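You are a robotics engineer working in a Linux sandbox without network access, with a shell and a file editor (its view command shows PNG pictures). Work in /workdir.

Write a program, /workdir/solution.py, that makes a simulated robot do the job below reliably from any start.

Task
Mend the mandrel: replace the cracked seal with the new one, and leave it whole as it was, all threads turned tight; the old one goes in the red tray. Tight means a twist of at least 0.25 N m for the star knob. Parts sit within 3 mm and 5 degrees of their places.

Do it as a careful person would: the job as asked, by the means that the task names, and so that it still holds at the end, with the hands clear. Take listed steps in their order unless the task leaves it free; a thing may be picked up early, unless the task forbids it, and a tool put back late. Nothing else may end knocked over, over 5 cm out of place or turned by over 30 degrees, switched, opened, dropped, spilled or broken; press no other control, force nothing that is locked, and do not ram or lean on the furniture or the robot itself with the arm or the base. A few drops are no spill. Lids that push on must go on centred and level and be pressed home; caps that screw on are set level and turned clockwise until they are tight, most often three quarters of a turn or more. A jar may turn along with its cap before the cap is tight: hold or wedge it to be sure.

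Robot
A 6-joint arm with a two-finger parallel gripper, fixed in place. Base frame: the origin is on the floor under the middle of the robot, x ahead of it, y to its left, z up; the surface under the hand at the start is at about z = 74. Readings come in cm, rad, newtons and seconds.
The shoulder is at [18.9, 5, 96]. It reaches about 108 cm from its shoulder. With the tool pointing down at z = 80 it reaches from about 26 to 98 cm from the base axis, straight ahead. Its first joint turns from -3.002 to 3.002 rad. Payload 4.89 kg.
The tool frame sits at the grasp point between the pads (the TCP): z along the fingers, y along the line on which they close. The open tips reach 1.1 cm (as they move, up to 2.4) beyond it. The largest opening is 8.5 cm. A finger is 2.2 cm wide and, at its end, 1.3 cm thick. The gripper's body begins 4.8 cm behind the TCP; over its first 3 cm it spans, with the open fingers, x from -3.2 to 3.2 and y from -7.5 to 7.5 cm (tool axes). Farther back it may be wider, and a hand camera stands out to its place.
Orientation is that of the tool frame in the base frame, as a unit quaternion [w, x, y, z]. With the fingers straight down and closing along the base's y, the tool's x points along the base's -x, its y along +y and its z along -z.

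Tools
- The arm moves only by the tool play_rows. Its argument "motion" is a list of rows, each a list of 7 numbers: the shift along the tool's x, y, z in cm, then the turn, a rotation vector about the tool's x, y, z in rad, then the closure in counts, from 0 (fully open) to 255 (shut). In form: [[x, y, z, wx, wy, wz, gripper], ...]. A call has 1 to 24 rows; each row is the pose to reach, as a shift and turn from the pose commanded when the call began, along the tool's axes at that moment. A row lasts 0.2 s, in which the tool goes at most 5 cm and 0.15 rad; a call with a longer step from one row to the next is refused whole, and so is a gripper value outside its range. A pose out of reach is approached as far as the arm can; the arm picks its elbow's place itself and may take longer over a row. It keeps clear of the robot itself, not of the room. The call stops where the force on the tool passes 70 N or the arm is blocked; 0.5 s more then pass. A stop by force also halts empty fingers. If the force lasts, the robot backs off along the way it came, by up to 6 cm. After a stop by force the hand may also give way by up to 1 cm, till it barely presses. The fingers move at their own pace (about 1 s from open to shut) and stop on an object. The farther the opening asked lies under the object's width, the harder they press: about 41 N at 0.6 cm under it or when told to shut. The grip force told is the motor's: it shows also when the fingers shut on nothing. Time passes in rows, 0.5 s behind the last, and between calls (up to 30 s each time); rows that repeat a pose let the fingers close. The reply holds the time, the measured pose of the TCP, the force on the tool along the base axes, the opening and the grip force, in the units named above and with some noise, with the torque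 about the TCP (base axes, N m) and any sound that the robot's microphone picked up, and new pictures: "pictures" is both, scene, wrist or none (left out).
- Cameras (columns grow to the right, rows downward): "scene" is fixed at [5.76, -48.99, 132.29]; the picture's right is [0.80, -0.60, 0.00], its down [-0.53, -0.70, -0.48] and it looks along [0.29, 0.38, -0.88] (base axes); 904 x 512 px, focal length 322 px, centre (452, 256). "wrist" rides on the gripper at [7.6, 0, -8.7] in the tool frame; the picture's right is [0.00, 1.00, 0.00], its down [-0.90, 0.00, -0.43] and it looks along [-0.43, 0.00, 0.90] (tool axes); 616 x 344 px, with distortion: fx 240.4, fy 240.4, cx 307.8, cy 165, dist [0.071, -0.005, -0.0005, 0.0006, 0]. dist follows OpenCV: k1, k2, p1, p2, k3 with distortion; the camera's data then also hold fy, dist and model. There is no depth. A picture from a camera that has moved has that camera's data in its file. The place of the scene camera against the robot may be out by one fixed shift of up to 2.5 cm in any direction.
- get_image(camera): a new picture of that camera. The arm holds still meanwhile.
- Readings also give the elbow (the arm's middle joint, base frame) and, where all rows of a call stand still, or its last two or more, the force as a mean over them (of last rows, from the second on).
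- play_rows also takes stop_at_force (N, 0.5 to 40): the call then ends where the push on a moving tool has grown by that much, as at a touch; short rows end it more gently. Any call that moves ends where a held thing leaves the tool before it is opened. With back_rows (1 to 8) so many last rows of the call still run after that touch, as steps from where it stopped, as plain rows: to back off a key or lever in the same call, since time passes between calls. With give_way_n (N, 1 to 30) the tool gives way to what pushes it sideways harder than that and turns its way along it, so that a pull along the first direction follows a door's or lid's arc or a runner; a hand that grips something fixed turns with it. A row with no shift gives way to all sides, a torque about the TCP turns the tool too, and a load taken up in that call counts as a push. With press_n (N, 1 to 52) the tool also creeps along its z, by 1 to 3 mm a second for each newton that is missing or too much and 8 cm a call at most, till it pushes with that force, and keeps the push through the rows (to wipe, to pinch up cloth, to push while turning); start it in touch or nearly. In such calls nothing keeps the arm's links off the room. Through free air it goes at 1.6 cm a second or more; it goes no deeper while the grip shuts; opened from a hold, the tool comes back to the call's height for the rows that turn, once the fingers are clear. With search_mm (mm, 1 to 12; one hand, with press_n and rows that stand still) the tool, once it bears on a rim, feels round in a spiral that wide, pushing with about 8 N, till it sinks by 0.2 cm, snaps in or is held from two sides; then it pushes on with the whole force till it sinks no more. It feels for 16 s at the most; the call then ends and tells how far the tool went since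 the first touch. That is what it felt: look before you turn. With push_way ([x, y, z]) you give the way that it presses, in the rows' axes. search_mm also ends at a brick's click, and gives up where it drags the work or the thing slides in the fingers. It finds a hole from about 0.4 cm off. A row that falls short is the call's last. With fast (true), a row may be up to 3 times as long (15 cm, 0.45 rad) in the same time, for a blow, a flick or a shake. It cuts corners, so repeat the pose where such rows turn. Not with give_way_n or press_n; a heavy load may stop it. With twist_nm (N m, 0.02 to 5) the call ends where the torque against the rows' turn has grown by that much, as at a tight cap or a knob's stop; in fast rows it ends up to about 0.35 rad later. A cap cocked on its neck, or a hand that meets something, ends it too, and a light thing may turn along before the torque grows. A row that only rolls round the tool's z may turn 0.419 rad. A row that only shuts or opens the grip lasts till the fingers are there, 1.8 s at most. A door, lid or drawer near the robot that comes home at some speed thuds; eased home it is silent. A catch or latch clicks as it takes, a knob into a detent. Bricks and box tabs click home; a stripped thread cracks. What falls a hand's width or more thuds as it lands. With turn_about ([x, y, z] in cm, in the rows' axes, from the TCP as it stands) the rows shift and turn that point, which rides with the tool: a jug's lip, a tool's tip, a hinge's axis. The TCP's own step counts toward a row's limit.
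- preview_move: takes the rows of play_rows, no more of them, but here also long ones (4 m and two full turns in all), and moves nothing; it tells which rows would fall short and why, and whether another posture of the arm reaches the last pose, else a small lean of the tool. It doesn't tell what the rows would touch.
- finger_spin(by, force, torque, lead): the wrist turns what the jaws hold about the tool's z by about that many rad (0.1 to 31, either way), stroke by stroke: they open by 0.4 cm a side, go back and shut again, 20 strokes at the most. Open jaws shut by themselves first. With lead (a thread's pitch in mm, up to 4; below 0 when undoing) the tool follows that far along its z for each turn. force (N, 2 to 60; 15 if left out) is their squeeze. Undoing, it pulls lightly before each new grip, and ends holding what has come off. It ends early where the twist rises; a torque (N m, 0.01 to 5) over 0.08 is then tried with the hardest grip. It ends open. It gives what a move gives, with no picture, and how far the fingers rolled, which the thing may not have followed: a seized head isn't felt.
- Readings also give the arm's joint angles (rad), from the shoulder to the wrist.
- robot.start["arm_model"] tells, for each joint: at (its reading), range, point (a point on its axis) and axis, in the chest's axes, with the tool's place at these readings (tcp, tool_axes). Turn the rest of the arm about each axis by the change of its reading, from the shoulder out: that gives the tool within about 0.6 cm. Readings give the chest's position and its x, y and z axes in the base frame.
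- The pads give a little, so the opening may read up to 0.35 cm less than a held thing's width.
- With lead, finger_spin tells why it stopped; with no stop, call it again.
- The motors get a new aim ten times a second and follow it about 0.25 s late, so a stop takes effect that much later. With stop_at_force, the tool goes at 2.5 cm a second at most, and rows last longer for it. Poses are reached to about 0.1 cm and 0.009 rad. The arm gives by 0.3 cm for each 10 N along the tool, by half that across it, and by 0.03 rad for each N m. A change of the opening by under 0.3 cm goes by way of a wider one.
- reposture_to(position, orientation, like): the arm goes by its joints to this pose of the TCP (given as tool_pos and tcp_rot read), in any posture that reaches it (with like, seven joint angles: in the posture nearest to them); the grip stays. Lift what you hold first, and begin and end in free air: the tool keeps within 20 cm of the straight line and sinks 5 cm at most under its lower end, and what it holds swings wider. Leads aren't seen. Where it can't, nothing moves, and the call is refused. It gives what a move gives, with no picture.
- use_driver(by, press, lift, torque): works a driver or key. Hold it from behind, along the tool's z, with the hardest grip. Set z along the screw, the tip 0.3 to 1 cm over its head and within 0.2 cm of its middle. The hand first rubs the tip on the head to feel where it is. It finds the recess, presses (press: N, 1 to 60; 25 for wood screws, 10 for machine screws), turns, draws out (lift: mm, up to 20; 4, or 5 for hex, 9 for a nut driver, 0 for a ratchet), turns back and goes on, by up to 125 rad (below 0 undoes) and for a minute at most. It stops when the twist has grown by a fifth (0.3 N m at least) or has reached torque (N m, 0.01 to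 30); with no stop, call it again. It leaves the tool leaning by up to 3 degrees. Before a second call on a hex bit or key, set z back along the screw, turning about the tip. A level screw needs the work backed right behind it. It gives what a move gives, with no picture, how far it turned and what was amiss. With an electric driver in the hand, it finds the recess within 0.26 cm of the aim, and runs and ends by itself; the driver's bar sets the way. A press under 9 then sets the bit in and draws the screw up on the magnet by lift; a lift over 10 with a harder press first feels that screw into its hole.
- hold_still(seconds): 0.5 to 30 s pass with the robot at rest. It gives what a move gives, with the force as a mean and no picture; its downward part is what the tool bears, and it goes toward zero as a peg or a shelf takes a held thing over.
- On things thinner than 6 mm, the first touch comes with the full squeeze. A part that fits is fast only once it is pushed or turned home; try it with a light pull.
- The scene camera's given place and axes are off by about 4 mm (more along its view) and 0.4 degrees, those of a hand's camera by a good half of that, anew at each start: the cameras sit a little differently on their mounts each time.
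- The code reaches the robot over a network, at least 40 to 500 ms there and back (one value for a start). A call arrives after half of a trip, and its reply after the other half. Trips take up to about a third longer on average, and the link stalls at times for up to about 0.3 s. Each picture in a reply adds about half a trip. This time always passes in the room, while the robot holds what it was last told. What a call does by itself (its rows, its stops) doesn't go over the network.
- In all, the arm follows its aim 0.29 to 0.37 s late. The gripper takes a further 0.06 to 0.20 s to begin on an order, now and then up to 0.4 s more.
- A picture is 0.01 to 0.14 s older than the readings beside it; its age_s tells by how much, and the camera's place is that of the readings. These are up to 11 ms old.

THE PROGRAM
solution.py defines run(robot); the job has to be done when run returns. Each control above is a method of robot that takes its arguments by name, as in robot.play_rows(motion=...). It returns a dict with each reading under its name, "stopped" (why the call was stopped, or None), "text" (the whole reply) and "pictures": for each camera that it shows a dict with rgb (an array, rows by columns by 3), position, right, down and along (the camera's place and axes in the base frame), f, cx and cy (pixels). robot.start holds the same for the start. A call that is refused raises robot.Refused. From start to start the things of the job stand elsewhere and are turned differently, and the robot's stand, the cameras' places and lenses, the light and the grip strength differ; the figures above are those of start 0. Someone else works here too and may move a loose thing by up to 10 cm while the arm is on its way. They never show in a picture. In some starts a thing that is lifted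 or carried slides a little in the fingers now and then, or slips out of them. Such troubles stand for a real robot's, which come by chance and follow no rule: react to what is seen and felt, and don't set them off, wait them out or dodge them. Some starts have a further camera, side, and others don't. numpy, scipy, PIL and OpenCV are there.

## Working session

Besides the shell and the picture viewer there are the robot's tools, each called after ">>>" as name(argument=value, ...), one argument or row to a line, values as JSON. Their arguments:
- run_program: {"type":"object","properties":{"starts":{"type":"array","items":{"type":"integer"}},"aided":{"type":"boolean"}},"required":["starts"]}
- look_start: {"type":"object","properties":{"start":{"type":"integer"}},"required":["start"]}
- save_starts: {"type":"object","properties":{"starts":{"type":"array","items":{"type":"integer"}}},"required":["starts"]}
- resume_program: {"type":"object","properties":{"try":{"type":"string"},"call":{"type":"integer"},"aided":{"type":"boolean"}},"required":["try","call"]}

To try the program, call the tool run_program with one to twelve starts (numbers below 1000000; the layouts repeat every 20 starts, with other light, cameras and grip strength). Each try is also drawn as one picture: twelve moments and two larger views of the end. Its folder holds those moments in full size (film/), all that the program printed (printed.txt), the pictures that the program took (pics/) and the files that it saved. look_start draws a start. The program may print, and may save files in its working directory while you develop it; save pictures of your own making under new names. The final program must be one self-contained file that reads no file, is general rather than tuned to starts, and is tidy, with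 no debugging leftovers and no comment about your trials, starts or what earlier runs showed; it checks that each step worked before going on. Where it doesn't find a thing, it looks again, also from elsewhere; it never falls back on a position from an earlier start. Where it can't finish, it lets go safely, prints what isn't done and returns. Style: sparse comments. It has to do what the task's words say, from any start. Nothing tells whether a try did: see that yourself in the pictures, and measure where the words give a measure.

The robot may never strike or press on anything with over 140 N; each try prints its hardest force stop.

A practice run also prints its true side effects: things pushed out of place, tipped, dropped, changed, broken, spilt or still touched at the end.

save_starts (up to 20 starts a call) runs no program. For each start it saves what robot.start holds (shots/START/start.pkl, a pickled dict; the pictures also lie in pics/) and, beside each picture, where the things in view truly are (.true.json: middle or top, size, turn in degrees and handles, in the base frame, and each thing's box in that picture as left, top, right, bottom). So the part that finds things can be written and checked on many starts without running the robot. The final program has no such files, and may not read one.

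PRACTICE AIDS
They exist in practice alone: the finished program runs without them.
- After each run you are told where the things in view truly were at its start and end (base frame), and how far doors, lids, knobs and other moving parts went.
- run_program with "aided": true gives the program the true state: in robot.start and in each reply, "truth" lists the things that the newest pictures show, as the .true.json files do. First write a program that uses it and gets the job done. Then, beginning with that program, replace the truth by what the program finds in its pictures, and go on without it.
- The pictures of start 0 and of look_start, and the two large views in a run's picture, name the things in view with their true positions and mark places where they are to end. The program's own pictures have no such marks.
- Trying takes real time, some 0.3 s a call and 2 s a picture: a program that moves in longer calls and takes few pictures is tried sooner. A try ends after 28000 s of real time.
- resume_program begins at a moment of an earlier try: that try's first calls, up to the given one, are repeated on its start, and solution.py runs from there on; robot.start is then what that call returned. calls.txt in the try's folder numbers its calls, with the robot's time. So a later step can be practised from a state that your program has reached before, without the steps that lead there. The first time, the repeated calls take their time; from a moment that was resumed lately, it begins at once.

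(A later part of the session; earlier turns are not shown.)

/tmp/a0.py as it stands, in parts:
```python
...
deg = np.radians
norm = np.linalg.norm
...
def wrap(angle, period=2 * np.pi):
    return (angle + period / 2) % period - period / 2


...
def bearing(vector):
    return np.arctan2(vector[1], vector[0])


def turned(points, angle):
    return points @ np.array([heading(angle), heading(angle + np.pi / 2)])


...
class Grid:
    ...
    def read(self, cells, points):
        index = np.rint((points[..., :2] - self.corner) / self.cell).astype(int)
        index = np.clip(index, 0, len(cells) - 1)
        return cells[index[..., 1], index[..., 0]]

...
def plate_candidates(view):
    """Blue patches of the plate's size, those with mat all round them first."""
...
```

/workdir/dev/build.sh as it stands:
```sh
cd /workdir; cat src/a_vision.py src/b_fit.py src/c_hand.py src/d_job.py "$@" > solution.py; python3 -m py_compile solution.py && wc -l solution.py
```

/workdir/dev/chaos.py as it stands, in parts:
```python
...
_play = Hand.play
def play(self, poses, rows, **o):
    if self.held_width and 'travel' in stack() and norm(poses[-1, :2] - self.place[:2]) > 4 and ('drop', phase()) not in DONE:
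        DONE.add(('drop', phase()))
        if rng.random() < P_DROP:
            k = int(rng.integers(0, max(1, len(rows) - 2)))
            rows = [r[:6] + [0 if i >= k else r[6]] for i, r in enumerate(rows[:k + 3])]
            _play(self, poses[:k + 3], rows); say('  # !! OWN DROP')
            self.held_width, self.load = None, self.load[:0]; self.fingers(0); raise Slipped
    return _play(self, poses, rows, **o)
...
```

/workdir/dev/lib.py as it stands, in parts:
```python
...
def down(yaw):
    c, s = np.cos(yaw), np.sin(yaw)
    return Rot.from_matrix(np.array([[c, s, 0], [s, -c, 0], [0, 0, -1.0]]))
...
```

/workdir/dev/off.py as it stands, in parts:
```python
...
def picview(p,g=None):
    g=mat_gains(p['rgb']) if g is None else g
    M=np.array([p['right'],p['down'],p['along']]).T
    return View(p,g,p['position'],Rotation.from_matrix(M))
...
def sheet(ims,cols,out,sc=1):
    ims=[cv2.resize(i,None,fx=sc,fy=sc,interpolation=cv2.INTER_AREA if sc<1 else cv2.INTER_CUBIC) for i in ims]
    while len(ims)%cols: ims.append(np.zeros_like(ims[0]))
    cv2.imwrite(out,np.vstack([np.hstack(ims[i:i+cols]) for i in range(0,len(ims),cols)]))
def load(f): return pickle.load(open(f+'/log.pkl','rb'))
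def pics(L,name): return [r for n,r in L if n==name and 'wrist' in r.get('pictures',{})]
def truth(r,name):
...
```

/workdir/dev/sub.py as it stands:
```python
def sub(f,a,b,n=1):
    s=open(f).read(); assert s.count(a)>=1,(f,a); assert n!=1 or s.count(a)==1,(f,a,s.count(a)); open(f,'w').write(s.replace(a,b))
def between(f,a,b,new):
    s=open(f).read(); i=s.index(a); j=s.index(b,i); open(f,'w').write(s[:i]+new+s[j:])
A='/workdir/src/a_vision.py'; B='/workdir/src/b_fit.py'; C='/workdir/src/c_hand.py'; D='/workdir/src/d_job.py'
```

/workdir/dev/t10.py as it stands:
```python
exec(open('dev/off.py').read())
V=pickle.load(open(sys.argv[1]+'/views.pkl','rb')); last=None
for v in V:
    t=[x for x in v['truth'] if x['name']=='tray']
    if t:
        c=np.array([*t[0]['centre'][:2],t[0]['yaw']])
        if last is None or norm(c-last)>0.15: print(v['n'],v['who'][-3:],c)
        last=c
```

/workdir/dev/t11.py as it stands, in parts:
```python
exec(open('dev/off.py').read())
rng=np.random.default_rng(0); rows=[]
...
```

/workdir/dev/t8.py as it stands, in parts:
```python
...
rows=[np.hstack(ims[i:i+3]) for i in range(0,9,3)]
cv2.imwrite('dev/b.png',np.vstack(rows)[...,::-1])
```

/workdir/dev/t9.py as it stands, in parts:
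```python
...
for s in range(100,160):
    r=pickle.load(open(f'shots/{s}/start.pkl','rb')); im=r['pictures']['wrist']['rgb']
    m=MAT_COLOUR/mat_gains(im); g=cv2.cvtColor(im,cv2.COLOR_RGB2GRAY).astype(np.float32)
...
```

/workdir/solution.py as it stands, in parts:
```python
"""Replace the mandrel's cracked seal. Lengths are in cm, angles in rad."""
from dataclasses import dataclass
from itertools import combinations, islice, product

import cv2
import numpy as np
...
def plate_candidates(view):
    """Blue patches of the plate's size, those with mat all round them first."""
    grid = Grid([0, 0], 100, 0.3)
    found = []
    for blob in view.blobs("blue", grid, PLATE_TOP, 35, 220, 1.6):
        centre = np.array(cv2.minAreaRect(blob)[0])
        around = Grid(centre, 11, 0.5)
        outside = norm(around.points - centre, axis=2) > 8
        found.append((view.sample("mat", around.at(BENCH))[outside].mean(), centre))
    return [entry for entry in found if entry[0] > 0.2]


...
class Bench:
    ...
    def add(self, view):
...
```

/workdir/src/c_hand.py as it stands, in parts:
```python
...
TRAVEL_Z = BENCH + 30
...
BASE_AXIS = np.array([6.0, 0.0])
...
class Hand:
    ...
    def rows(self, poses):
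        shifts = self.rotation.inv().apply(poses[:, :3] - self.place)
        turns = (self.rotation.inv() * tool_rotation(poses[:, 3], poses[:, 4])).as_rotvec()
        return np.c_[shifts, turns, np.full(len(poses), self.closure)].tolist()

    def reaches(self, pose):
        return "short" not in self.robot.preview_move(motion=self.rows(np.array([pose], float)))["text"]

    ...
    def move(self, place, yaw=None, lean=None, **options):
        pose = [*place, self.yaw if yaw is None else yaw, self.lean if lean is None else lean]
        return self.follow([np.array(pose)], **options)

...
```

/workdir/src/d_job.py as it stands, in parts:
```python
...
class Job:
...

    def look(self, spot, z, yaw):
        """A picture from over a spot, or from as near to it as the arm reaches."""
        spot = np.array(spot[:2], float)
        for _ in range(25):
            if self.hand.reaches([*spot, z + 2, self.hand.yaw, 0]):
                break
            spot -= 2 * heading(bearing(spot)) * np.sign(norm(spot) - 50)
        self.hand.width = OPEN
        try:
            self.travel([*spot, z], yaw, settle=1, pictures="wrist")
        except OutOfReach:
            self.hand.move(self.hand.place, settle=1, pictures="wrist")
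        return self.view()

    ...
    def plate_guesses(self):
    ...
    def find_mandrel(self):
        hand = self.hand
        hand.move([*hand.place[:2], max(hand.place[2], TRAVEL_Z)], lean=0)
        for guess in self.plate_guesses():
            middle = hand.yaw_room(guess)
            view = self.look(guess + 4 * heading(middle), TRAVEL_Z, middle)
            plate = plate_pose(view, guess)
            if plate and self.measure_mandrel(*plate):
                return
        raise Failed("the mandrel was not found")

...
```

```bash
cd /workdir && grep -c "meet the robot" runs/0[012]*/log.txt | grep -v ':0'; grep -h "meet the robot" runs/01[3-6]_*/log.txt runs/02[012]_*/log.txt | grep -v "find_mandrel\|plate_guesses" | cut -c1-260 | head -20; ls runs/*/log.txt | wc -l; for s in 116 139; do head -12 runs/02[01]_start$s/log.txt | cut -c1-150; done
```

```text
runs/015_start58/log.txt:2
runs/020_start129/log.txt:4
runs/020_start139/log.txt:2
runs/020_start141/log.txt:1
runs/022_start121/log.txt:439
130 ['bring', 'stand_aside', 'reaches'] would fall short: row 1 (row 1: the arm would meet the robot's body; short by 0.9 cm and 0.192 rad; another po
131 ['bring', 'stand_aside', 'reaches'] would fall short: row 1 (row 1: the arm would meet the robot's body; short by 3.5 cm and 0.838 rad; no clear p
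142 ['bring', 'stand_aside', 'reaches'] would fall short: row 1 (row 1: the arm would meet the robot's body; short by 2.8 cm and 0.349 rad; another po
143 ['bring', 'stand_aside', 'reaches'] would fall short: row 1 (row 1: the arm would meet the robot's body; short by 3.6 cm and 0.506 rad; no clear p
144 ['bring', 'stand_aside', 'reaches'] would fall short: row 1 (row 1: the arm would meet the robot's body; short by 5.0 cm and 0.803 rad; no clear p
145 ['bring', 'stand_aside', 'reaches'] would fall short: row 1 (row 1: the arm would meet the robot's body; short by 4.9 cm and 0.506 rad; no clear p
144 ['bring', 'stand_aside', 'reaches'] would fall short: row 1 (row 1: the arm would meet the robot's body; short by 2.0 cm and 0.279 rad; another po
145 ['bring', 'stand_aside', 'reaches'] would fall short: row 1 (row 1: the arm would meet the robot's body; short by 2.6 cm and 0.401 rad; no clear p
130 ['put_in_tray', 'stand_aside', 'reaches'] would fall short: row 1 (row 1: the arm would meet the robot's body; short by 2.4 cm and 0.0 rad; no clear pos
100
1 _run_code.find_mandrel.move t 1.2 p [-11.44, -76.85, 104.1] yaw -180 lean 0 F [0.4, 0.2, 0.0] Mz 0.01 w 8.53
4 find_mandrel.look.travel t 6.7 p [36.56, -48.66, 103.95] yaw 112 lean 0 F [0.58, 0.38, 0.04] Mz -0.02 w 8.53
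  # plate_pose [ 38.   -52.15] -> [[ 40.01 -51.3 ], -0.005881470462088423] cpu 0.1
6 measure_mandrel.look.travel t 9.2 p [40.1, -51.25, 104.04] yaw 89 lean -0 F [0.16, 0.03, 0.3] Mz 0.02 w 8.53
8 measure_mandrel.look.travel t 12.7 p [40.02, -51.44, 95.94] yaw 145 lean -0 F [-1.0, -0.5, 0.2] Mz -0.01 w 8.53
10 measure_mandrel.look.travel t 16.0 p [40.12, -51.41, 89.93] yaw -160 lean 0 F [-1.5, -0.7, 0.7] Mz 0.04 w 8.53
12 measure_mandrel.look.travel t 20.6 p [39.95, -51.41, 86.97] yaw 90 lean -0 F [0.1, 0.6, 0.4] Mz 0.0 w 8.53
14 measure_mandrel.look.travel t 25.1 p [40.05, -51.36, 90.09] yaw -20 lean 0 F [-0.15, 0.09, 0.31] Mz -0.01 w 8.53
16 measure_mandrel.look.travel t 28.5 p [40.09, -51.32, 96.0] yaw 35 lean -0 F [0.27, -0.11, -0.26] Mz -0.03 w 8.53
  # calibrate [ 40.01 -51.3 ] -0.005881470462088423 -> [[ 39.94 -50.96], -0.002255043696228135, [ 0.05 -0.39 -0.07], .] cpu 0.7
18 overviews.look.travel t 33.5 p [39.86, -50.95, 96.09] yaw 90 lean 0 F [-0.04, 0.01, 0.26] Mz 0.01 w 8.53
20 inspect.look.travel t 37.9 p [39.94, -52.68, 86.98] yaw 5 lean 0 F [0.04, -0.12, -0.12] Mz 0.03 w 8.53
1 _run_code.find_mandrel.move t 1.1 p [-12.38, -76.57, 104.08] yaw 180 lean 0 F [0.0, 0.0, -0.4] Mz -0.01 w 8.51
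4 find_mandrel.look.travel t 6.4 p [35.77, -47.05, 104.02] yaw 112 lean -0 F [0.51, 0.26, -0.19] Mz 0.01 w 8.51
  # plate_pose [ 37.25 -50.65] -> [[ 34.88 -51.01], -0.0028037250244663525] cpu 0.1
6 measure_mandrel.look.travel t 8.6 p [34.95, -51.07, 103.9] yaw 90 lean 0 F [0.7, -0.3, 0.2] Mz -0.03 w 8.51
8 measure_mandrel.look.travel t 12.0 p [34.86, -50.87, 96.12] yaw 145 lean -0 F [0.4, 0.2, 0.1] Mz 0.03 w 8.51
10 measure_mandrel.look.travel t 15.2 p [34.87, -50.92, 89.94] yaw -160 lean -0 F [0.0, -0.1, -0.6] Mz 0.02 w 8.51
12 measure_mandrel.look.travel t 19.6 p [34.9, -50.94, 87.27] yaw 90 lean -0 F [0.4, -0.7, -0.4] Mz 0.01 w 8.51
14 measure_mandrel.look.travel t 24.0 p [34.99, -50.92, 89.96] yaw -20 lean 0 F [-0.15, -0.01, 0.0] Mz -0.01 w 8.51
16 measure_mandrel.look.travel t 27.2 p [34.83, -51.03, 96.0] yaw 34 lean 0 F [-0.04, -0.18, 0.19] Mz 0.0 w 8.51
  # calibrate [ 34.88 -51.01] -0.0028037250244663525 -> [[ 35.   -51.04], 0.0005914834396064473, [ 0.02 -0.12  0.34], .] cpu 0.4
18 overviews.look.travel t 31.8 p [34.81, -51.07, 96.03] yaw 90 lean -0 F [-0.32, -0.08, 0.06] Mz 0.02 w 8.51
20 inspect.look.travel t 36.1 p [34.98, -52.25, 86.94] yaw 5 lean 0 F [0.08, 0.14, -0.17] Mz 0.0 w 8.51
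```

```bash
cd /workdir && python3 - <<'E'
exec(open('dev/off.py').read())
ims=[]
for s in (121,116,159,106,103,107,11,148,158):
    r=pickle.load(open(f'shots/{s}/start.pkl','rb')); im=r['pictures']['scene']['rgb'][...,::-1].copy()
    im=cv2.resize(im,(640,360)); cv2.putText(im,f"{s} {np.round(r['pictures']['scene']['position'])}",(5,20),0,0.6,(0,255,255),2); ims.append(im)
sheet(ims,3,'dev/b.png')
E
```

```text
(no output)
```

View /workdir/dev/b.png

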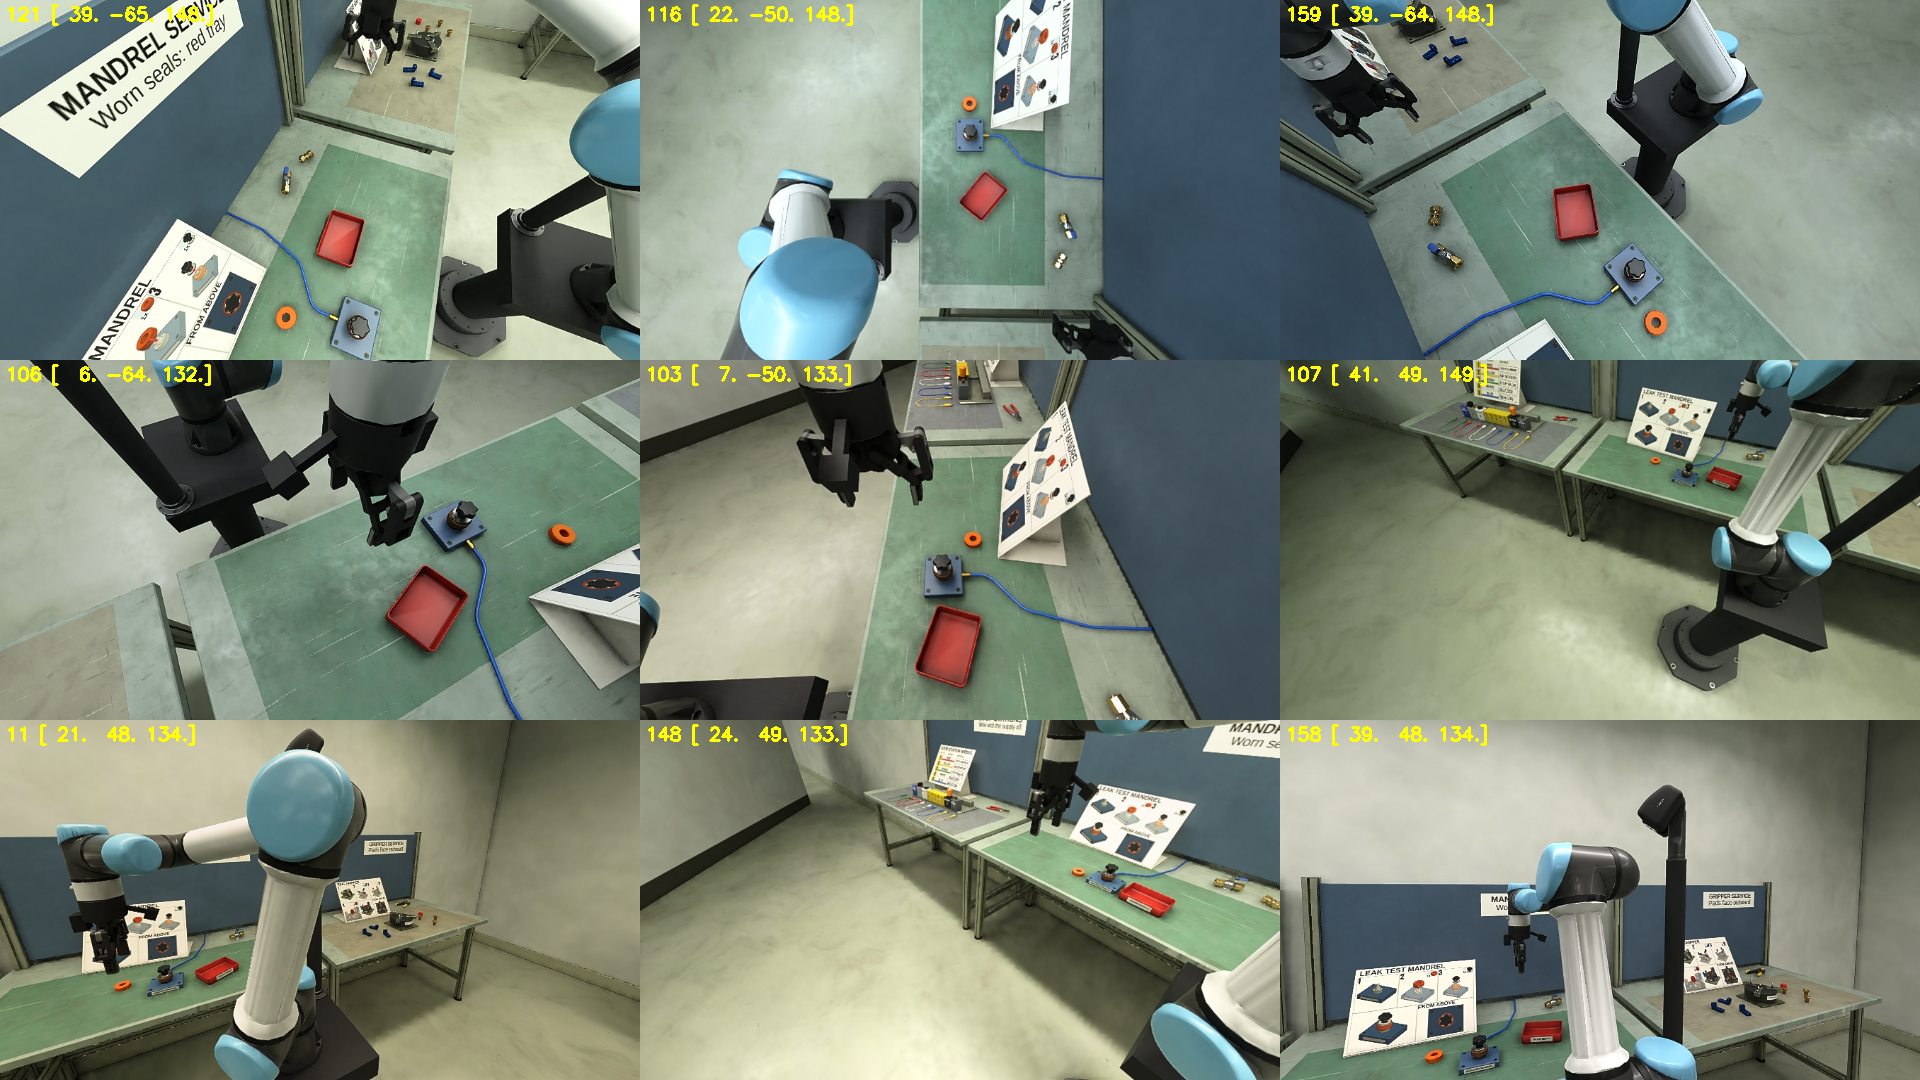

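```bash
cd /workdir && python3 - <<'E'
exec(open('/workdir/dev/sub.py').read())
between(C,"    def reaches(self, pose):","    def play(",'''    def preview(self, pose):
        return self.robot.preview_move(motion=self.rows(np.array([pose], float)))["text"]

    def reaches(self, pose):
        return "short" not in self.preview(pose)

''')
sub(D,'''    def look(self, spot, z, yaw):''','''    def swing_clear(self, spot):
        """Swings the arm about its base while the post on its stand bars the straight way to a spot."""
        hand = self.hand
        for _ in range(10):
            if "meet the robot" not in hand.preview([*spot, TRAVEL_Z, hand.yaw, 0]):
                return
            arm = hand.place[:2] - BASE_AXIS
            swing = deg(3) * np.sign(wrap(bearing(spot - BASE_AXIS) - bearing(arm)))
            hand.move([*(BASE_AXIS + turned(arm, swing)), hand.place[2]], hand.yaw + swing)

    def look(self, spot, z, yaw):''')
sub(D,'''        for guess in self.plate_guesses():
''','''        for guess in self.plate_guesses():
            self.swing_clear(guess)
''')
E
sh dev/build.sh dev/tail.py
```

```text
1238 solution.py
```

>>> save_starts(
  starts=[1001,1021,1041,1061,1081,1101,1121,1141,1161,1181,1012,1032,1052,1072,1092,1112,1132,1152,1172,1192],
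)

```text
shots/1001: start.pkl, pics/000_scene.true.json, pics/000_wrist.true.json
shots/1021: start.pkl, pics/000_scene.true.json, pics/000_wrist.true.json
shots/1041: start.pkl, pics/000_scene.true.json, pics/000_wrist.true.json
shots/1061: start.pkl, pics/000_scene.true.json, pics/000_wrist.true.json
shots/1081: start.pkl, pics/000_scene.true.json, pics/000_wrist.true.json
shots/1101: start.pkl, pics/000_scene.true.json, pics/000_wrist.true.json
shots/1121: start.pkl, pics/000_scene.true.json, pics/000_wrist.true.json
shots/1141: start.pkl, pics/000_scene.true.json, pics/000_wrist.true.json
shots/1161: start.pkl, pics/000_scene.true.json, pics/000_wrist.true.json
shots/1181: start.pkl, pics/000_scene.true.json, pics/000_wrist.true.json
shots/1012: start.pkl, pics/000_scene.true.json, pics/000_wrist.true.json
shots/1032: start.pkl, pics/000_scene.true.json, pics/000_wrist.true.json
shots/1052: start.pkl, pics/000_scene.true.json, pics/000_wrist.true.json
shots/1072: start.pkl, pics/000_scene.true.json, pics/000_wrist.true.json
shots/1092: start.pkl, pics/000_scene.true.json, pics/000_wrist.true.json
shots/1112: start.pkl, pics/000_scene.true.json, pics/000_wrist.true.json
shots/1132: start.pkl, pics/000_scene.true.json, pics/000_wrist.true.json
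shots/1152: start.pkl, pics/000_scene.true.json, pics/000_wrist.true.json
shots/1172: start.pkl, pics/000_scene.true.json, pics/000_wrist.true.json
shots/1192: start.pkl, pics/000_scene.true.json, pics/000_wrist.true.json
```

>>> save_starts(
  starts=[1013,1033,1053,1073,1093,1019,1039,1059,1079,1099,1010,1030,1050,1070,1090,1002,1022,1042,1003,1023],
)

```text
shots/1013: start.pkl, pics/000_scene.true.json, pics/000_wrist.true.json
shots/1033: start.pkl, pics/000_scene.true.json, pics/000_wrist.true.json
shots/1053: start.pkl, pics/000_scene.true.json, pics/000_wrist.true.json
shots/1073: start.pkl, pics/000_scene.true.json, pics/000_wrist.true.json
shots/1093: start.pkl, pics/000_scene.true.json, pics/000_wrist.true.json
shots/1019: start.pkl, pics/000_scene.true.json, pics/000_wrist.true.json
shots/1039: start.pkl, pics/000_scene.true.json, pics/000_wrist.true.json
shots/1059: start.pkl, pics/000_scene.true.json, pics/000_wrist.true.json
shots/1079: start.pkl, pics/000_scene.true.json, pics/000_wrist.true.json
shots/1099: start.pkl, pics/000_scene.true.json, pics/000_wrist.true.json
shots/1010: start.pkl, pics/000_scene.true.json, pics/000_wrist.true.json
shots/1030: start.pkl, pics/000_scene.true.json, pics/000_wrist.true.json
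shots/1050: start.pkl, pics/000_scene.true.json, pics/000_wrist.true.json
shots/1070: start.pkl, pics/000_scene.true.json, pics/000_wrist.true.json
shots/1090: start.pkl, pics/000_scene.true.json, pics/000_wrist.true.json
shots/1002: start.pkl, pics/000_scene.true.json, pics/000_wrist.true.json
shots/1022: start.pkl, pics/000_scene.true.json, pics/000_wrist.true.json
shots/1042: start.pkl, pics/000_scene.true.json, pics/000_wrist.true.json
shots/1003: start.pkl, pics/000_scene.true.json, pics/000_wrist.true.json
shots/1023: start.pkl, pics/000_scene.true.json, pics/000_wrist.true.json
```

>>> save_starts(
  starts=[1201,1221,1241,1261,1281,1212,1232,1252,1272,1292,1017,1037,1057,1077,1097,1000,1020,1040,1009,1029],
)

```text
shots/1201: start.pkl, pics/000_scene.true.json, pics/000_wrist.true.json
shots/1221: start.pkl, pics/000_scene.true.json, pics/000_wrist.true.json
shots/1241: start.pkl, pics/000_scene.true.json, pics/000_wrist.true.json
shots/1261: start.pkl, pics/000_scene.true.json, pics/000_wrist.true.json
shots/1281: start.pkl, pics/000_scene.true.json, pics/000_wrist.true.json
shots/1212: start.pkl, pics/000_scene.true.json, pics/000_wrist.true.json
shots/1232: start.pkl, pics/000_scene.true.json, pics/000_wrist.true.json
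shots/1252: start.pkl, pics/000_scene.true.json, pics/000_wrist.true.json
shots/1272: start.pkl, pics/000_scene.true.json, pics/000_wrist.true.json
shots/1292: start.pkl, pics/000_scene.true.json, pics/000_wrist.true.json
shots/1017: start.pkl, pics/000_scene.true.json, pics/000_wrist.true.json
shots/1037: start.pkl, pics/000_scene.true.json, pics/000_wrist.true.json
shots/1057: start.pkl, pics/000_scene.true.json, pics/000_wrist.true.json
shots/1077: start.pkl, pics/000_scene.true.json, pics/000_wrist.true.json
shots/1097: start.pkl, pics/000_scene.true.json, pics/000_wrist.true.json
shots/1000: start.pkl, pics/000_scene.true.json, pics/000_wrist.true.json
shots/1020: start.pkl, pics/000_scene.true.json, pics/000_wrist.true.json
shots/1040: start.pkl, pics/000_scene.true.json, pics/000_wrist.true.json
shots/1009: start.pkl, pics/000_scene.true.json, pics/000_wrist.true.json
shots/1029: start.pkl, pics/000_scene.true.json, pics/000_wrist.true.json
```

```bash
cd /workdir && cat > dev/t12.py <<'E'
exec(open('dev/off.py').read())
import os
K={s:[x for x in json.load(open(f'shots/{s}/pics/000_scene.true.json'))['things'] if x['name']=='star knob'][0]['centre'][:2] for s in range(20)}
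for s in sorted(int(d) for d in os.listdir('shots') if int(d)>=int(sys.argv[1])):
    r=pickle.load(open(f'shots/{s}/start.pkl','rb')); k=np.array(K[s%20]); found=[]
    for c in ('wrist','scene'):
        v=picview(r['pictures'][c]); found+=[(round(float(a),2),c,round(float(norm(b-k)),1)) for a,b in plate_candidates(v)]
    found.sort(key=lambda e:-e[0]); j=r['joint angles']; p=np.array(r['tool_pos'])
    odd = j[0]<-1.9 or j[0]>-0.3 or norm(p[:2]-[6,0])>68 or norm(p[:2]-[6,0])<38 or abs(j[5]-1.57)>0.02 or abs(j[0]-j[6])>0.02 or not 99<p[2]<112
    if odd or not found or found[0][2]>5 or 'side' in r['pictures']: print(s,p,np.array(j),k,found,list(r['pictures']))
E
python3 dev/t12.py 1000
```

```text
1001 [-13.35 -76.47 102.74] [-1.99  0.73  0.    0.85  1.59  1.57 -1.99] [ 35. -56.] [(0.98, 'scene', 2.9), (0.49, 'wrist', 1.3), (0.34, 'scene', 45.0), (0.3, 'scene', 37.7)] ['scene', 'wrist']
1003 [ 41.78 -11.92 105.62] [-0.69 -0.32  0.    2.06  1.74  1.57 -0.69] [ 40. -46.] [(0.86, 'scene', 1.7), (0.76, 'wrist', 0.5), (0.24, 'wrist', 48.9)] ['scene', 'wrist']
1023 [ -2.76 -56.03 100.8 ] [-1.97  0.19  0.    1.71  1.9   1.57 -1.96] [ 40. -46.] [(0.92, 'scene', 1.8), (0.62, 'wrist', 1.9)] ['scene', 'wrist']
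1029 [ -4.66 -55.93 105.45] [-2.    0.16  0.    1.62  1.78  1.57 -2.  ] [ 35. -51.] [(0.93, 'scene', 1.6), (0.66, 'wrist', 0.7), (0.4, 'wrist', 34.4), (0.36, 'scene', 33.8), (0.34, 'scene', 59.8), (0.3, 'scene', 116.8)] ['scene', 'wrist']
1032 [  1.72 -53.09 108.77] [-1.91  0.07  0.    1.65  1.71  1.57 -1.91] [ 30. -56.] [(0.92, 'scene', 2.2), (0.84, 'wrist', 0.6)] ['scene', 'wrist']
1042 [ 42.18 -10.   106.15] [-0.63 -0.33  0.    2.05  1.72  1.57 -0.63] [ 45. -46.] [(0.75, 'scene', 1.2), (0.74, 'wrist', 0.4), (0.33, 'scene', 96.7), (0.25, 'wrist', 30.9)] ['scene', 'wrist']
1053 [ -8.92 -77.06 103.35] [-1.93  0.72  0.    0.85  1.58  1.57 -1.93] [ 35. -56.] [(0.81, 'scene', 2.0), (0.41, 'wrist', 1.8)] ['scene', 'wrist']
1061 [-22.21 -74.36 111.35] [-2.1   0.8   0.    0.52  1.32  1.57 -2.1 ] [ 35. -56.] [(0.97, 'scene', 1.6), (0.71, 'wrist', 1.7), (0.36, 'scene', 33.9)] ['scene', 'wrist']
1077 [ 59.01  -2.68 107.69] [-0.3   0.06  0.    1.67  1.74  1.57 -0.3 ] [ 40. -46.] [(0.66, 'scene', 18.2), (0.59, 'scene', 2.4), (0.42, 'scene', 56.7)] ['scene', 'wrist']
1152 [-18.43 -75.44 106.53] [-2.05  0.75  0.    0.72  1.48  1.57 -2.05] [ 30. -56.] [(0.92, 'scene', 1.8), (0.53, 'wrist', 1.8), (0.35, 'scene', 24.8)] ['scene', 'wrist']
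1181 [-14.47 -76.25  98.35] [-2.    0.75  0.    0.94  1.69  1.57 -2.  ] [ 35. -56.] [(0.98, 'scene', 2.3), (0.34, 'scene', 31.8)] ['scene', 'wrist']
```

>>> run_program(
  starts=[121,1061,1152,1181,1029,1023,159,1077,1003,145,148,158],
  aided=true,
)

```text
start 121: the program ran to its end; ended at 832 s after 306 calls; force stops 0; side effects: none; picture: runs/027_start121/film.png
truly, at the start (base frame, cm): new seal middle [39.4, -73.6, 74.9], turned -117.0 degrees; star knob middle [35.0, -56.0, 80.9], turned 180.0 degrees; cracked seal middle [35.0, -56.0, 78.3], turned 180.0 degrees; red tray top [14.2, -67.0, 74.4], turned -179.0 degrees; brass coupling middle [-11.0, -89.0, 75.4], turned 150.0 degrees; ball valve lever middle [0.6, -91.5, 78.8], turned to 0.0 degrees (shut 90.0, open 0.0)
truly, at the end (base frame, cm): new seal middle [35.0, -56.0, 78.3], turned -119.0 degrees; star knob middle [35.0, -56.0, 80.9], turned 100.0 degrees; cracked seal middle [14.2, -67.2, 75.3], turned -180.0 degrees; red tray top [14.2, -67.0, 74.4], turned -179.0 degrees; tray middle [14.2, -67.0, 75.7], turned -179.0 degrees; leaflet middle [51.7, -92.7, 87.3], turned -177.0 degrees
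truly, parts that move: ball valve lever turns from 90 (shut) to 0 (open) degrees: 0 at the start, 0 to 0 on the way, 0 at the end

start 1061: the program ran to its end; ended at 814 s after 293 calls; force stops 0; side effects: none; picture: runs/027_start1061/film.png
truly, at the start (base frame, cm): new seal middle [39.4, -73.6, 74.9], turned -117.0 degrees; star knob middle [35.0, -56.0, 80.9], turned 180.0 degrees; cracked seal middle [35.0, -56.0, 78.3], turned 180.0 degrees; red tray top [14.2, -67.0, 74.4], turned -179.0 degrees; brass coupling middle [-11.0, -89.0, 75.4], turned 150.0 degrees; ball valve lever middle [0.6, -91.5, 78.8], turned to 0.0 degrees (shut 90.0, open 0.0)
truly, at the end (base frame, cm): new seal middle [35.0, -56.0, 78.3], turned -117.0 degrees; star knob middle [35.0, -56.0, 80.9], turned 89.0 degrees; cracked seal middle [14.1, -67.1, 75.3], turned -178.0 degrees; red tray top [14.2, -67.1, 74.4], turned -179.0 degrees; tray middle [14.2, -67.1, 75.7], turned -179.0 degrees; leaflet middle [51.7, -92.7, 87.3], turned -177.0 degrees
truly, parts that move: ball valve lever turns from 90 (shut) to 0 (open) degrees: 0 at the start, 0 to 0 on the way, 0 at the end

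start 1152: the program ran to its end; ended at 843 s after 326 calls; force stops 0; side effects: none; picture: runs/027_start1152/film.png
truly, at the start (base frame, cm): new seal middle [38.3, -46.3, 74.9], turned -38.0 degrees; star knob middle [30.0, -56.0, 80.9], turned 180.0 degrees; cracked seal middle [30.0, -56.0, 78.3], turned 180.0 degrees; red tray top [6.6, -62.9, 74.4], turned -164.0 degrees; brass coupling middle [-16.0, -89.0, 75.4], turned 150.0 degrees; ball valve lever middle [-4.4, -91.5, 78.8], turned to 0.0 degrees (shut 90.0, open 0.0); ball valve middle [-3.0, -91.0, 76.2], turned -160.0 degrees; tray middle [6.6, -62.9, 75.7], turned -164.0 degrees
truly, at the end (base frame, cm): new seal middle [30.0, -56.0, 78.3], turned -35.0 degrees; star knob middle [30.0, -56.0, 80.9], turned 103.0 degrees; cracked seal middle [6.7, -62.6, 75.3], turned -170.0 degrees; red tray top [6.6, -62.9, 74.4], turned -164.0 degrees; tray middle [6.6, -62.9, 75.7], turned -164.0 degrees; leaflet middle [48.4, -84.1, 87.3], turned -177.0 degrees
truly, parts that move: ball valve lever turns from 90 (shut) to 0 (open) degrees: 0 at the start, 0 to 0 on the way, 0 at the end
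The new seal slipped out of the fingers; looking for it.

start 1181: the program ran to its end; ended at 822 s after 320 calls; force stops 0; side effects: none; picture: runs/027_start1181/film.png
truly, at the start (base frame, cm): new seal middle [39.4, -73.6, 74.9], turned -117.0 degrees; star knob middle [35.0, -56.0, 80.9], turned 180.0 degrees; cracked seal middle [35.0, -56.0, 78.3], turned 180.0 degrees; red tray top [14.2, -67.0, 74.4], turned -179.0 degrees; brass coupling middle [-11.0, -89.0, 75.4], turned 150.0 degrees; ball valve lever middle [0.6, -91.5, 78.8], turned to 0.0 degrees (shut 90.0, open 0.0); ball valve middle [2.0, -91.0, 76.2], turned -160.0 degrees; tray middle [14.2, -67.0, 75.7], turned -179.0 degrees
truly, at the end (base frame, cm): new seal middle [34.9, -56.0, 78.3], turned -117.0 degrees; star knob middle [35.0, -56.0, 80.9], turned 101.0 degrees; cracked seal middle [14.3, -66.9, 75.3], turned -180.0 degrees; red tray top [14.2, -67.1, 74.4], turned -179.0 degrees; tray middle [14.2, -67.1, 75.7], turned -179.0 degrees; leaflet middle [51.7, -92.7, 87.3], turned -177.0 degrees
truly, parts that move: ball valve lever turns from 90 (shut) to 0 (open) degrees: 0 at the start, 0 to 0 on the way, 0 at the end
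The star knob slipped out of the fingers; looking for it.
The new seal slipped out of the fingers; looking for it.

start 1029: the program ran to its end; ended at 703 s after 290 calls; force stops 0; side effects: none; picture: runs/027_start1029/film.png
truly, at the start (base frame, cm): new seal middle [53.9, -57.4, 74.9], turned -86.0 degrees; star knob middle [35.0, -51.0, 80.9], turned 180.0 degrees; cracked seal middle [35.0, -51.0, 78.3], turned 180.0 degrees; red tray top [17.7, -54.7, 74.4], turned -162.0 degrees; tray middle [17.7, -54.7, 75.7], turned -162.0 degrees; ball valve lever middle [0.6, -86.5, 78.8], turned to 0.0 degrees (shut 90.0, open 0.0); brass coupling middle [-11.0, -84.0, 75.4], turned 150.0 degrees; ball valve middle [2.0, -86.0, 76.2], turned -160.0 degrees
truly, at the end (base frame, cm): new seal middle [35.0, -51.0, 78.3], turned -85.0 degrees; star knob middle [35.0, -51.0, 80.9], turned -151.0 degrees; cracked seal middle [18.2, -54.4, 75.3], turned -162.0 degrees; red tray top [17.7, -54.7, 74.4], turned -162.0 degrees; tray middle [17.7, -54.7, 75.7], turned -162.0 degrees; leaflet middle [51.1, -88.6, 87.3], turned -176.0 degrees
truly, parts that move: ball valve lever turns from 90 (shut) to 0 (open) degrees: 0 at the start, 0 to 0 on the way, 0 at the end

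start 1023: the program ran to its end; ended at 833 s after 291 calls; force stops 0; side effects: none; picture: runs/027_start1023/film.png
truly, at the start (base frame, cm): new seal middle [52.0, -54.8, 74.9], turned 129.0 degrees; star knob middle [40.0, -46.0, 80.9], turned 180.0 degrees; cracked seal middle [40.0, -46.0, 78.3], turned 180.0 degrees; red tray top [22.2, -47.5, 74.4], turned 162.0 degrees; brass coupling middle [-6.0, -79.0, 75.4], turned 150.0 degrees; ball valve lever middle [5.6, -81.5, 78.8], turned to 0.0 degrees (shut 90.0, open 0.0); ball valve middle [7.0, -81.0, 76.2], turned -160.0 degrees; tray middle [22.2, -47.5, 75.7], turned 162.0 degrees
truly, at the end (base frame, cm): new seal middle [40.0, -46.0, 78.3], turned 125.0 degrees; star knob middle [40.0, -46.0, 80.9], turned -175.0 degrees; cracked seal middle [22.3, -47.4, 75.3], turned 162.0 degrees; red tray top [22.2, -47.6, 74.4], turned 162.0 degrees; tray middle [22.2, -47.6, 75.7], turned 162.0 degrees; leaflet middle [64.5, -74.7, 87.3], turned 169.0 degrees
truly, parts that move: ball valve lever turns from 90 (shut) to 0 (open) degrees: 0 at the start, 0 to 0 on the way, 0 at the end

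start 159: the program ran to its end; ended at 752 s after 289 calls; force stops 0; side effects: none; picture: runs/027_start159/film.png
truly, at the start (base frame, cm): new seal middle [46.6, -54.4, 74.9], turned -145.0 degrees; star knob middle [35.0, -51.0, 80.9], turned 180.0 degrees; cracked seal middle [35.0, -51.0, 78.3], turned 180.0 degrees; red tray top [12.6, -52.7, 74.4], turned 151.0 degrees; brass coupling middle [-11.0, -84.0, 75.4], turned 150.0 degrees; ball valve lever middle [0.6, -86.5, 78.8], turned to 0.0 degrees (shut 90.0, open 0.0); ball valve middle [2.0, -86.0, 76.2], turned -160.0 degrees
truly, at the end (base frame, cm): new seal middle [34.9, -51.0, 78.3], turned -146.0 degrees; star knob middle [35.0, -51.0, 80.9], turned 103.0 degrees; cracked seal middle [12.6, -52.8, 75.3], turned 152.0 degrees; red tray top [12.6, -52.7, 74.4], turned 151.0 degrees; tray middle [12.6, -52.7, 75.7], turned 151.0 degrees; leaflet middle [51.3, -82.7, 87.3], turned -177.0 degrees
truly, parts that move: ball valve lever turns from 90 (shut) to 0 (open) degrees: 0 at the start, 0 to 0 on the way, 0 at the end

start 1077: the program ran to its end; ended at 739 s after 292 calls; force stops 0; side effects: none; picture: runs/027_start1077/film.png
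truly, at the start (base frame, cm): new seal middle [55.9, -42.1, 74.9], turned 31.0 degrees; star knob middle [40.0, -46.0, 80.9], turned 180.0 degrees; cracked seal middle [40.0, -46.0, 78.3], turned 180.0 degrees
truly, at the end (base frame, cm): new seal middle [40.0, -46.0, 78.3], turned 32.0 degrees; star knob middle [40.0, -46.0, 80.9], turned 101.0 degrees; cracked seal middle [24.6, -38.8, 75.3], turned 174.0 degrees; red tray top [24.6, -38.8, 74.4], turned 174.0 degrees; tray middle [24.6, -38.8, 75.7], turned 174.0 degrees; leaflet middle [69.0, -62.8, 87.3], turned -180.0 degrees
truly, parts that move: ball valve lever turns from 90 (shut) to 0 (open) degrees: 0 at the start, 0 to 0 on the way, 0 at the end

start 1003: the program ran to its end; ended at 758 s after 289 calls; force stops 0; side effects: none; picture: runs/027_start1003/film.png
truly, at the start (base frame, cm): new seal middle [52.0, -54.8, 74.9], turned 129.0 degrees; star knob middle [40.0, -46.0, 80.9], turned 180.0 degrees; cracked seal middle [40.0, -46.0, 78.3], turned 180.0 degrees; red tray top [22.2, -47.5, 74.4], turned 162.0 degrees
truly, at the end (base frame, cm): new seal middle [40.0, -46.0, 78.3], turned 125.0 degrees; star knob middle [40.0, -46.0, 80.9], turned 84.0 degrees; cracked seal middle [22.2, -47.6, 75.3], turned 161.0 degrees; red tray top [22.1, -47.6, 74.4], turned 162.0 degrees; tray middle [22.1, -47.6, 75.7], turned 162.0 degrees; leaflet middle [64.5, -74.7, 87.3], turned 169.0 degrees
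truly, parts that move: ball valve lever turns from 90 (shut) to 0 (open) degrees: 0 at the start, 0 to 0 on the way, 0 at the end

start 145: the program ran to its end; ended at 987 s after 324 calls; force stops 0; side effects: none; picture: runs/027_start145/film.png
truly, at the start (base frame, cm): new seal middle [63.2, -54.0, 74.9], turned 85.0 degrees; star knob middle [50.0, -51.0, 80.9], turned 180.0 degrees; cracked seal middle [50.0, -51.0, 78.3], turned 180.0 degrees; red tray top [32.1, -41.5, 74.4], turned -164.0 degrees
truly, at the end (base frame, cm): new seal middle [50.0, -51.0, 78.3], turned 85.0 degrees; star knob middle [50.0, -51.0, 80.9], turned 42.0 degrees; cracked seal middle [32.2, -41.6, 75.3], turned -157.0 degrees; red tray top [32.1, -41.5, 74.4], turned -164.0 degrees; tray middle [32.1, -41.5, 75.7], turned -164.0 degrees; leaflet middle [71.1, -80.9, 87.3], turned -175.0 degrees
truly, parts that move: ball valve lever turns from 90 (shut) to 0 (open) degrees: 0 at the start, 0 to 0 on the way, 0 at the end
The star knob slipped out of the fingers; looking for it.
The star knob slipped out of the fingers; looking for it.

start 148: the program ran to its end; ended at 802 s after 298 calls; force stops 0; side effects: none; picture: runs/027_start148/film.png
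truly, at the start (base frame, cm): new seal middle [61.4, -49.7, 74.9], turned 6.0 degrees; star knob middle [50.0, -51.0, 80.9], turned -180.0 degrees; cracked seal middle [50.0, -51.0, 78.3], turned -180.0 degrees
truly, at the end (base frame, cm): new seal middle [50.0, -51.0, 78.3], turned 52.0 degrees; star knob middle [50.0, -51.0, 80.9], turned 45.0 degrees; cracked seal middle [32.9, -49.2, 75.3], turned -177.0 degrees; red tray top [33.2, -49.4, 74.4], turned 176.0 degrees; tray middle [33.2, -49.4, 75.7], turned 176.0 degrees; leaflet middle [62.5, -88.5, 87.3], turned 177.0 degrees
truly, parts that move: ball valve lever turns from 90 (shut) to 0 (open) degrees: 0 at the start, 0 to 0 on the way, 0 at the end
The cracked seal slipped out of the fingers; looking for it.

start 158: the program ran to its end; ended at 746 s after 293 calls; force stops 0; side effects: none; picture: runs/027_start158/film.png
truly, at the start (base frame, cm): new seal middle [54.3, -63.8, 74.9], turned -52.0 degrees; star knob middle [40.0, -56.0, 80.9], turned -180.0 degrees; cracked seal middle [40.0, -56.0, 78.3], turned -180.0 degrees; red tray top [17.2, -64.9, 74.4], turned 164.0 degrees; tray middle [17.2, -64.9, 75.7], turned 164.0 degrees
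truly, at the end (base frame, cm): new seal middle [40.0, -56.0, 78.3], turned -54.0 degrees; star knob middle [40.0, -56.0, 80.9], turned -138.0 degrees; cracked seal middle [17.1, -64.9, 75.3], turned 164.0 degrees; red tray top [17.2, -64.9, 74.4], turned 164.0 degrees; tray middle [17.2, -64.9, 75.7], turned 164.0 degrees; leaflet middle [62.5, -86.0, 87.3], turned -179.0 degrees
truly, parts that move: ball valve lever turns from 90 (shut) to 0 (open) degrees: 0 at the start, 0 to 0 on the way, 0 at the end
```

```bash
cd /workdir && python3 dev/t10.py runs/027_start148; awk '$1>=108 && $1<=140 || /#/ && NR>105 && NR<150' runs/027_start148/log.txt | cut -c1-210 | head -50; grep -c swing_clear.move runs/027_*/log.txt
```

```text
5 ['run', 'find_mandrel', 'look'] [ 34.6 -49.5 176. ]
133 ['bring', 'w', 'pick'] [ 33.2 -49.4 176. ]
109 locate_tray.look.travel t 281.1 p [34.71, -52.66, 95.76] yaw 90 lean -0 F [-0.21, -0.38, -0.03] Mz 0.0 w 8.49
111 bring.pick.travel t 286.3 p [49.95, -51.05, 85.9] yaw 90 lean -0 F [0.36, -0.03, -0.05] Mz 0.0 w 6.52
112 bring.pick.move t 287.8 p [50.01, -51.03, 85.89] yaw 90 lean -0 F [0.3, -0.2, -0.3] Mz 0.03 w 6.52
113 pick.feel_to.move t 292.9 p [49.9, -50.89, 79.97] yaw 90 lean -0 F [-0.9, 0.2, -0.1] Mz 0.01 w 6.52
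114 pick.fingers.roll t 295.1 p [49.91, -50.88, 80.01] yaw 90 lean -0 F [0.05, 0.13, 0.12] Mz 0.02 w 5.18
115 pick.feel_to.move t 298.0 p [49.85, -50.96, 84.92] yaw 90 lean -0 F [-0.9, 0.4, -0.5] Mz 0.02 w 5.18
116 bring.put_in_tray.travel t 302.7 p [35.17, -49.63, 81.96] yaw 86 lean -0 F [-0.98, -0.23, -0.09] Mz 0.0 w 0.0 stopped in row 19: the held thing left the tool; the commanded pose is now the measured one
117 bring.after_slip.move t 304.4 p [35.33, -49.54, 87.77] yaw 86 lean -0 F [-0.4, 0.2, 0.2] Mz 0.0 w 0.0
118 bring.after_slip.travel t 306.6 p [35.33, -49.56, 87.77] yaw 86 lean -0 F [0.0, 0.6, 0.0] Mz -0.01 w 0.0
  # after_slip cracked seal <[39.2, -50.1, 76.5] tilt 34 yaw 179.0> -> None cpu 0.5
120 overviews.look.travel t 310.2 p [35.09, -49.68, 95.93] yaw 90 lean -0 F [-0.27, 0.23, 0.04] Mz 0.02 w 8.52
122 inspect.look.travel t 315.1 p [39.34, -49.94, 86.91] yaw 5 lean 0 F [0.0, -0.12, -0.27] Mz 0.01 w 8.52
124 inspect.look.travel t 319.8 p [39.34, -50.01, 87.05] yaw 94 lean 0 F [0.5, 0.3, 0.2] Mz 0.0 w 8.52
125 inspect.look.travel t 323.3 p [39.17, -50.16, 87.0] yaw 175 lean -0 F [-0.12, -0.01, -0.12] Mz 0.01 w 8.52
127 inspect.look.travel t 328.1 p [39.34, -50.08, 87.0] yaw 90 lean -0 F [0.17, 0.02, 0.12] Mz -0.06 w 8.52
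  # fit_pose cracked seal <[39.2, -50.1, 76.5] tilt 34 yaw 179.0> [ 39.32 -50.2   76.5 ] [ 50. -51.] -> Pose [ 39.2  -50.13  76.66] tilt 36 spin 128 match 0.94 misfit 0.19 cpu 2.2
  # inspect cracked seal <[39.2, -50.1, 76.5] tilt 34 yaw 179.0> [ 39.28 -50.09] 0.72 -> Pose [ 39.2  -50.13  76.66] tilt 36 spin 128 match 0.94 misfit 0.19 cpu 3.9
129 overviews.look.travel t 334.0 p [34.57, -49.51, 96.04] yaw 90 lean -0 F [-0.34, 0.04, 0.59] Mz -0.01 w 8.52
131 locate_tray.look.travel t 336.7 p [34.66, -52.63, 96.01] yaw 90 lean -0 F [0.29, -0.62, 0.19] Mz -0.02 w 8.52
  # in_tray Pose [ 39.2  -50.13  76.66] tilt 36 spin 128 match 0.94 misfit 0.19 -> False cpu 0.9
133 bring.pick.travel t 342.4 p [39.18, -50.11, 83.68] yaw 177 lean -0 F [0.07, -0.01, -0.35] Mz -0.02 w 6.53
  # hover cracked seal <[32.9, -49.2, 75.3] tilt 0 yaw -177.0> Pose [ 39.35 -50.05  76.66] tilt 36 spin 128 match 0.00 misfit 2.97 moved [0.15 0.07 0.  ]
  # pick cracked seal <[32.9, -49.2, 75.3] tilt 0 yaw -177.0> Pose [ 39.2  -50.13  76.66] tilt 36 spin 128 match 0.94 misfit 0.19 -> False cpu 1.0
135 overviews.look.travel t 347.4 p [39.27, -50.03, 95.81] yaw 90 lean -0 F [0.13, 0.38, 0.01] Mz 0.0 w 8.52
137 inspect.look.travel t 352.3 p [33.02, -49.05, 87.11] yaw 5 lean 0 F [0.02, -0.11, -0.46] Mz 0.01 w 8.52
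139 inspect.look.travel t 356.7 p [33.0, -49.19, 87.13] yaw 94 lean -0 F [-1.0, 0.1, 1.1] Mz 0.01 w 8.52
140 inspect.look.travel t 360.2 p [32.91, -49.03, 87.02] yaw 175 lean -0 F [-0.13, 0.33, 0.05] Mz 0.04 w 8.52
  # fit_pose cracked seal <[32.9, -49.2, 75.3] tilt 0 yaw -177.0> [ 32.85 -49.07  76.5 ] [ 50. -51.] -> Pose [ 32.86 -49.17  75.47] tilt 0 spin -0 match 0.95 misfit 0.11 cpu 2.0
  # inspect cracked seal <[32.9, -49.2, 75.3] tilt 0 yaw -177.0> [ 33.03 -49.03] 0.72 -> Pose [ 32.86 -49.17  75.47] tilt 0 spin -0 match 0.95 misfit 0.11 cpu 3.6
  # in_tray Pose [ 32.86 -49.17  75.47] tilt 0 spin -0 match 0.95 misfit 0.11 -> True cpu 0.8
  # fit_pose new seal <[61.4, -49.7, 74.9] tilt 0 yaw 6.0> [ 61.33 -49.49  76.5 ] [ 50. -51.] -> Pose [ 61.36 -49.65  75.03] tilt 0 spin 0 match 0.94 misfit 0.13 cpu 2.7
  # inspect new seal <[61.4, -49.7, 74.9] tilt 0 yaw 6.0> [ 60.86 -49.61] 0.72 -> Pose [ 61.36 -49.65  74.9 ] tilt 0 spin 0 match 0.94 misfit 0.13 cpu 4.8
  # hover new seal <[61.4, -49.7, 74.9] tilt 0 yaw 6.0> Pose [ 61.24 -49.62  74.9 ] tilt 0 spin 0 match 0.96 misfit 0.03 moved [-0.12  0.02  0.  ]
  # pick new seal <[61.3, -49.7, 76.5] tilt 0 yaw 6.0> Pose [ 61.36 -49.65  74.9 ] tilt 0 spin 0 match 0.94 misfit 0.13 -> True cpu 1.0
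runs/027_start1003/log.txt:0
runs/027_start1023/log.txt:0
runs/027_start1029/log.txt:0
runs/027_start1061/log.txt:2
runs/027_start1077/log.txt:0
runs/027_start1152/log.txt:1
runs/027_start1181/log.txt:0
runs/027_start121/log.txt:2
runs/027_start145/log.txt:0
runs/027_start148/log.txt:0
runs/027_start158/log.txt:0
runs/027_start159/log.txt:0
```

```bash
cd /workdir && python3 - <<'E'
exec(open('/workdir/dev/sub.py').read())
sub(A,'"""Blue patches of the plate\'s size, those with mat all round them first."""','"""Blue patches of the plate\'s size, each as the share of mat round it and its centre."""')
sub(A,'"""Replace the mandrel\'s cracked seal. Lengths are in cm, angles in rad."""','''"""Replace the mandrel's cracked seal.

The wrist camera finds each part by its colour and outline, before it is picked up and again after
it is put down. Lengths are in cm, angles in rad.
"""''')
E
sh dev/build.sh && python3 - <<'E'
import ast,re
src=open('/workdir/solution.py').read(); t=ast.parse(src)
names=set()
for n in ast.walk(t):
    if isinstance(n,(ast.FunctionDef,ast.ClassDef)): names.add(n.name)
    elif isinstance(n,ast.Name) and isinstance(n.ctx,ast.Store): names.add(n.id)
    elif isinstance(n,ast.Attribute) and isinstance(n.ctx,ast.Store): names.add(n.attr)
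    elif isinstance(n,ast.alias): names.add(n.asname or n.name)
print([n for n in names if len(re.findall(r'\b'+re.escape(n)+r'\b',src))<2])
for f in ast.walk(t):
    if isinstance(f,ast.FunctionDef):
        st={n.id for n in ast.walk(f) if isinstance(n,ast.Name) and isinstance(n.ctx,ast.Store)}|{a.arg for a in f.args.args}
        ld={n.id for n in ast.walk(f) if isinstance(n,ast.Name) and isinstance(n.ctx,ast.Load)}
        if st-ld-{'_','self'}: print(f.name,st-ld)
print(re.findall(r'truth|open\(|pickle|print\(.*',src))
print([l.strip() for l in src.split('\n') if '#' in l and '----' not in l])
E
md5sum solution.py
```

```text
1189 solution.py
['run']
['print(f"The {part.name} slipped out of the fingers; looking for it.")', 'print(f"Stopped: {error}. Not done: {\'; \'.join(name for name, _ in steps[i:])}.")']
['# What is seen but not drawn may be a shadow or another thing, so it counts less.', '# The instruction card leans back from its foot.', 'TIGHT = 0.4  # N m, with a margin over what is asked', "# The hand leans far only one way, so a lying knob's head should be on the camera's side."]
69c71bbbc0c3756cacf616e03d66a961  solution.py
```

```bash
cd /workdir && ls runs/027_start158; sed -n '255,262p' runs/027_start158/calls.txt | cut -c1-250; cat runs/027_start158/printed.txt
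```

```text
calls.txt
film
film.png
log.txt
pics
printed.txt
solution.py
views.pkl
255 658.0 s play_rows
256 663.8 s play_rows
257 665.9 s play_rows
258 668.5 s play_rows
259 670.7 s play_rows
260 671.9 s play_rows
261 673.3 s play_rows
262 674.6 s play_rows
```

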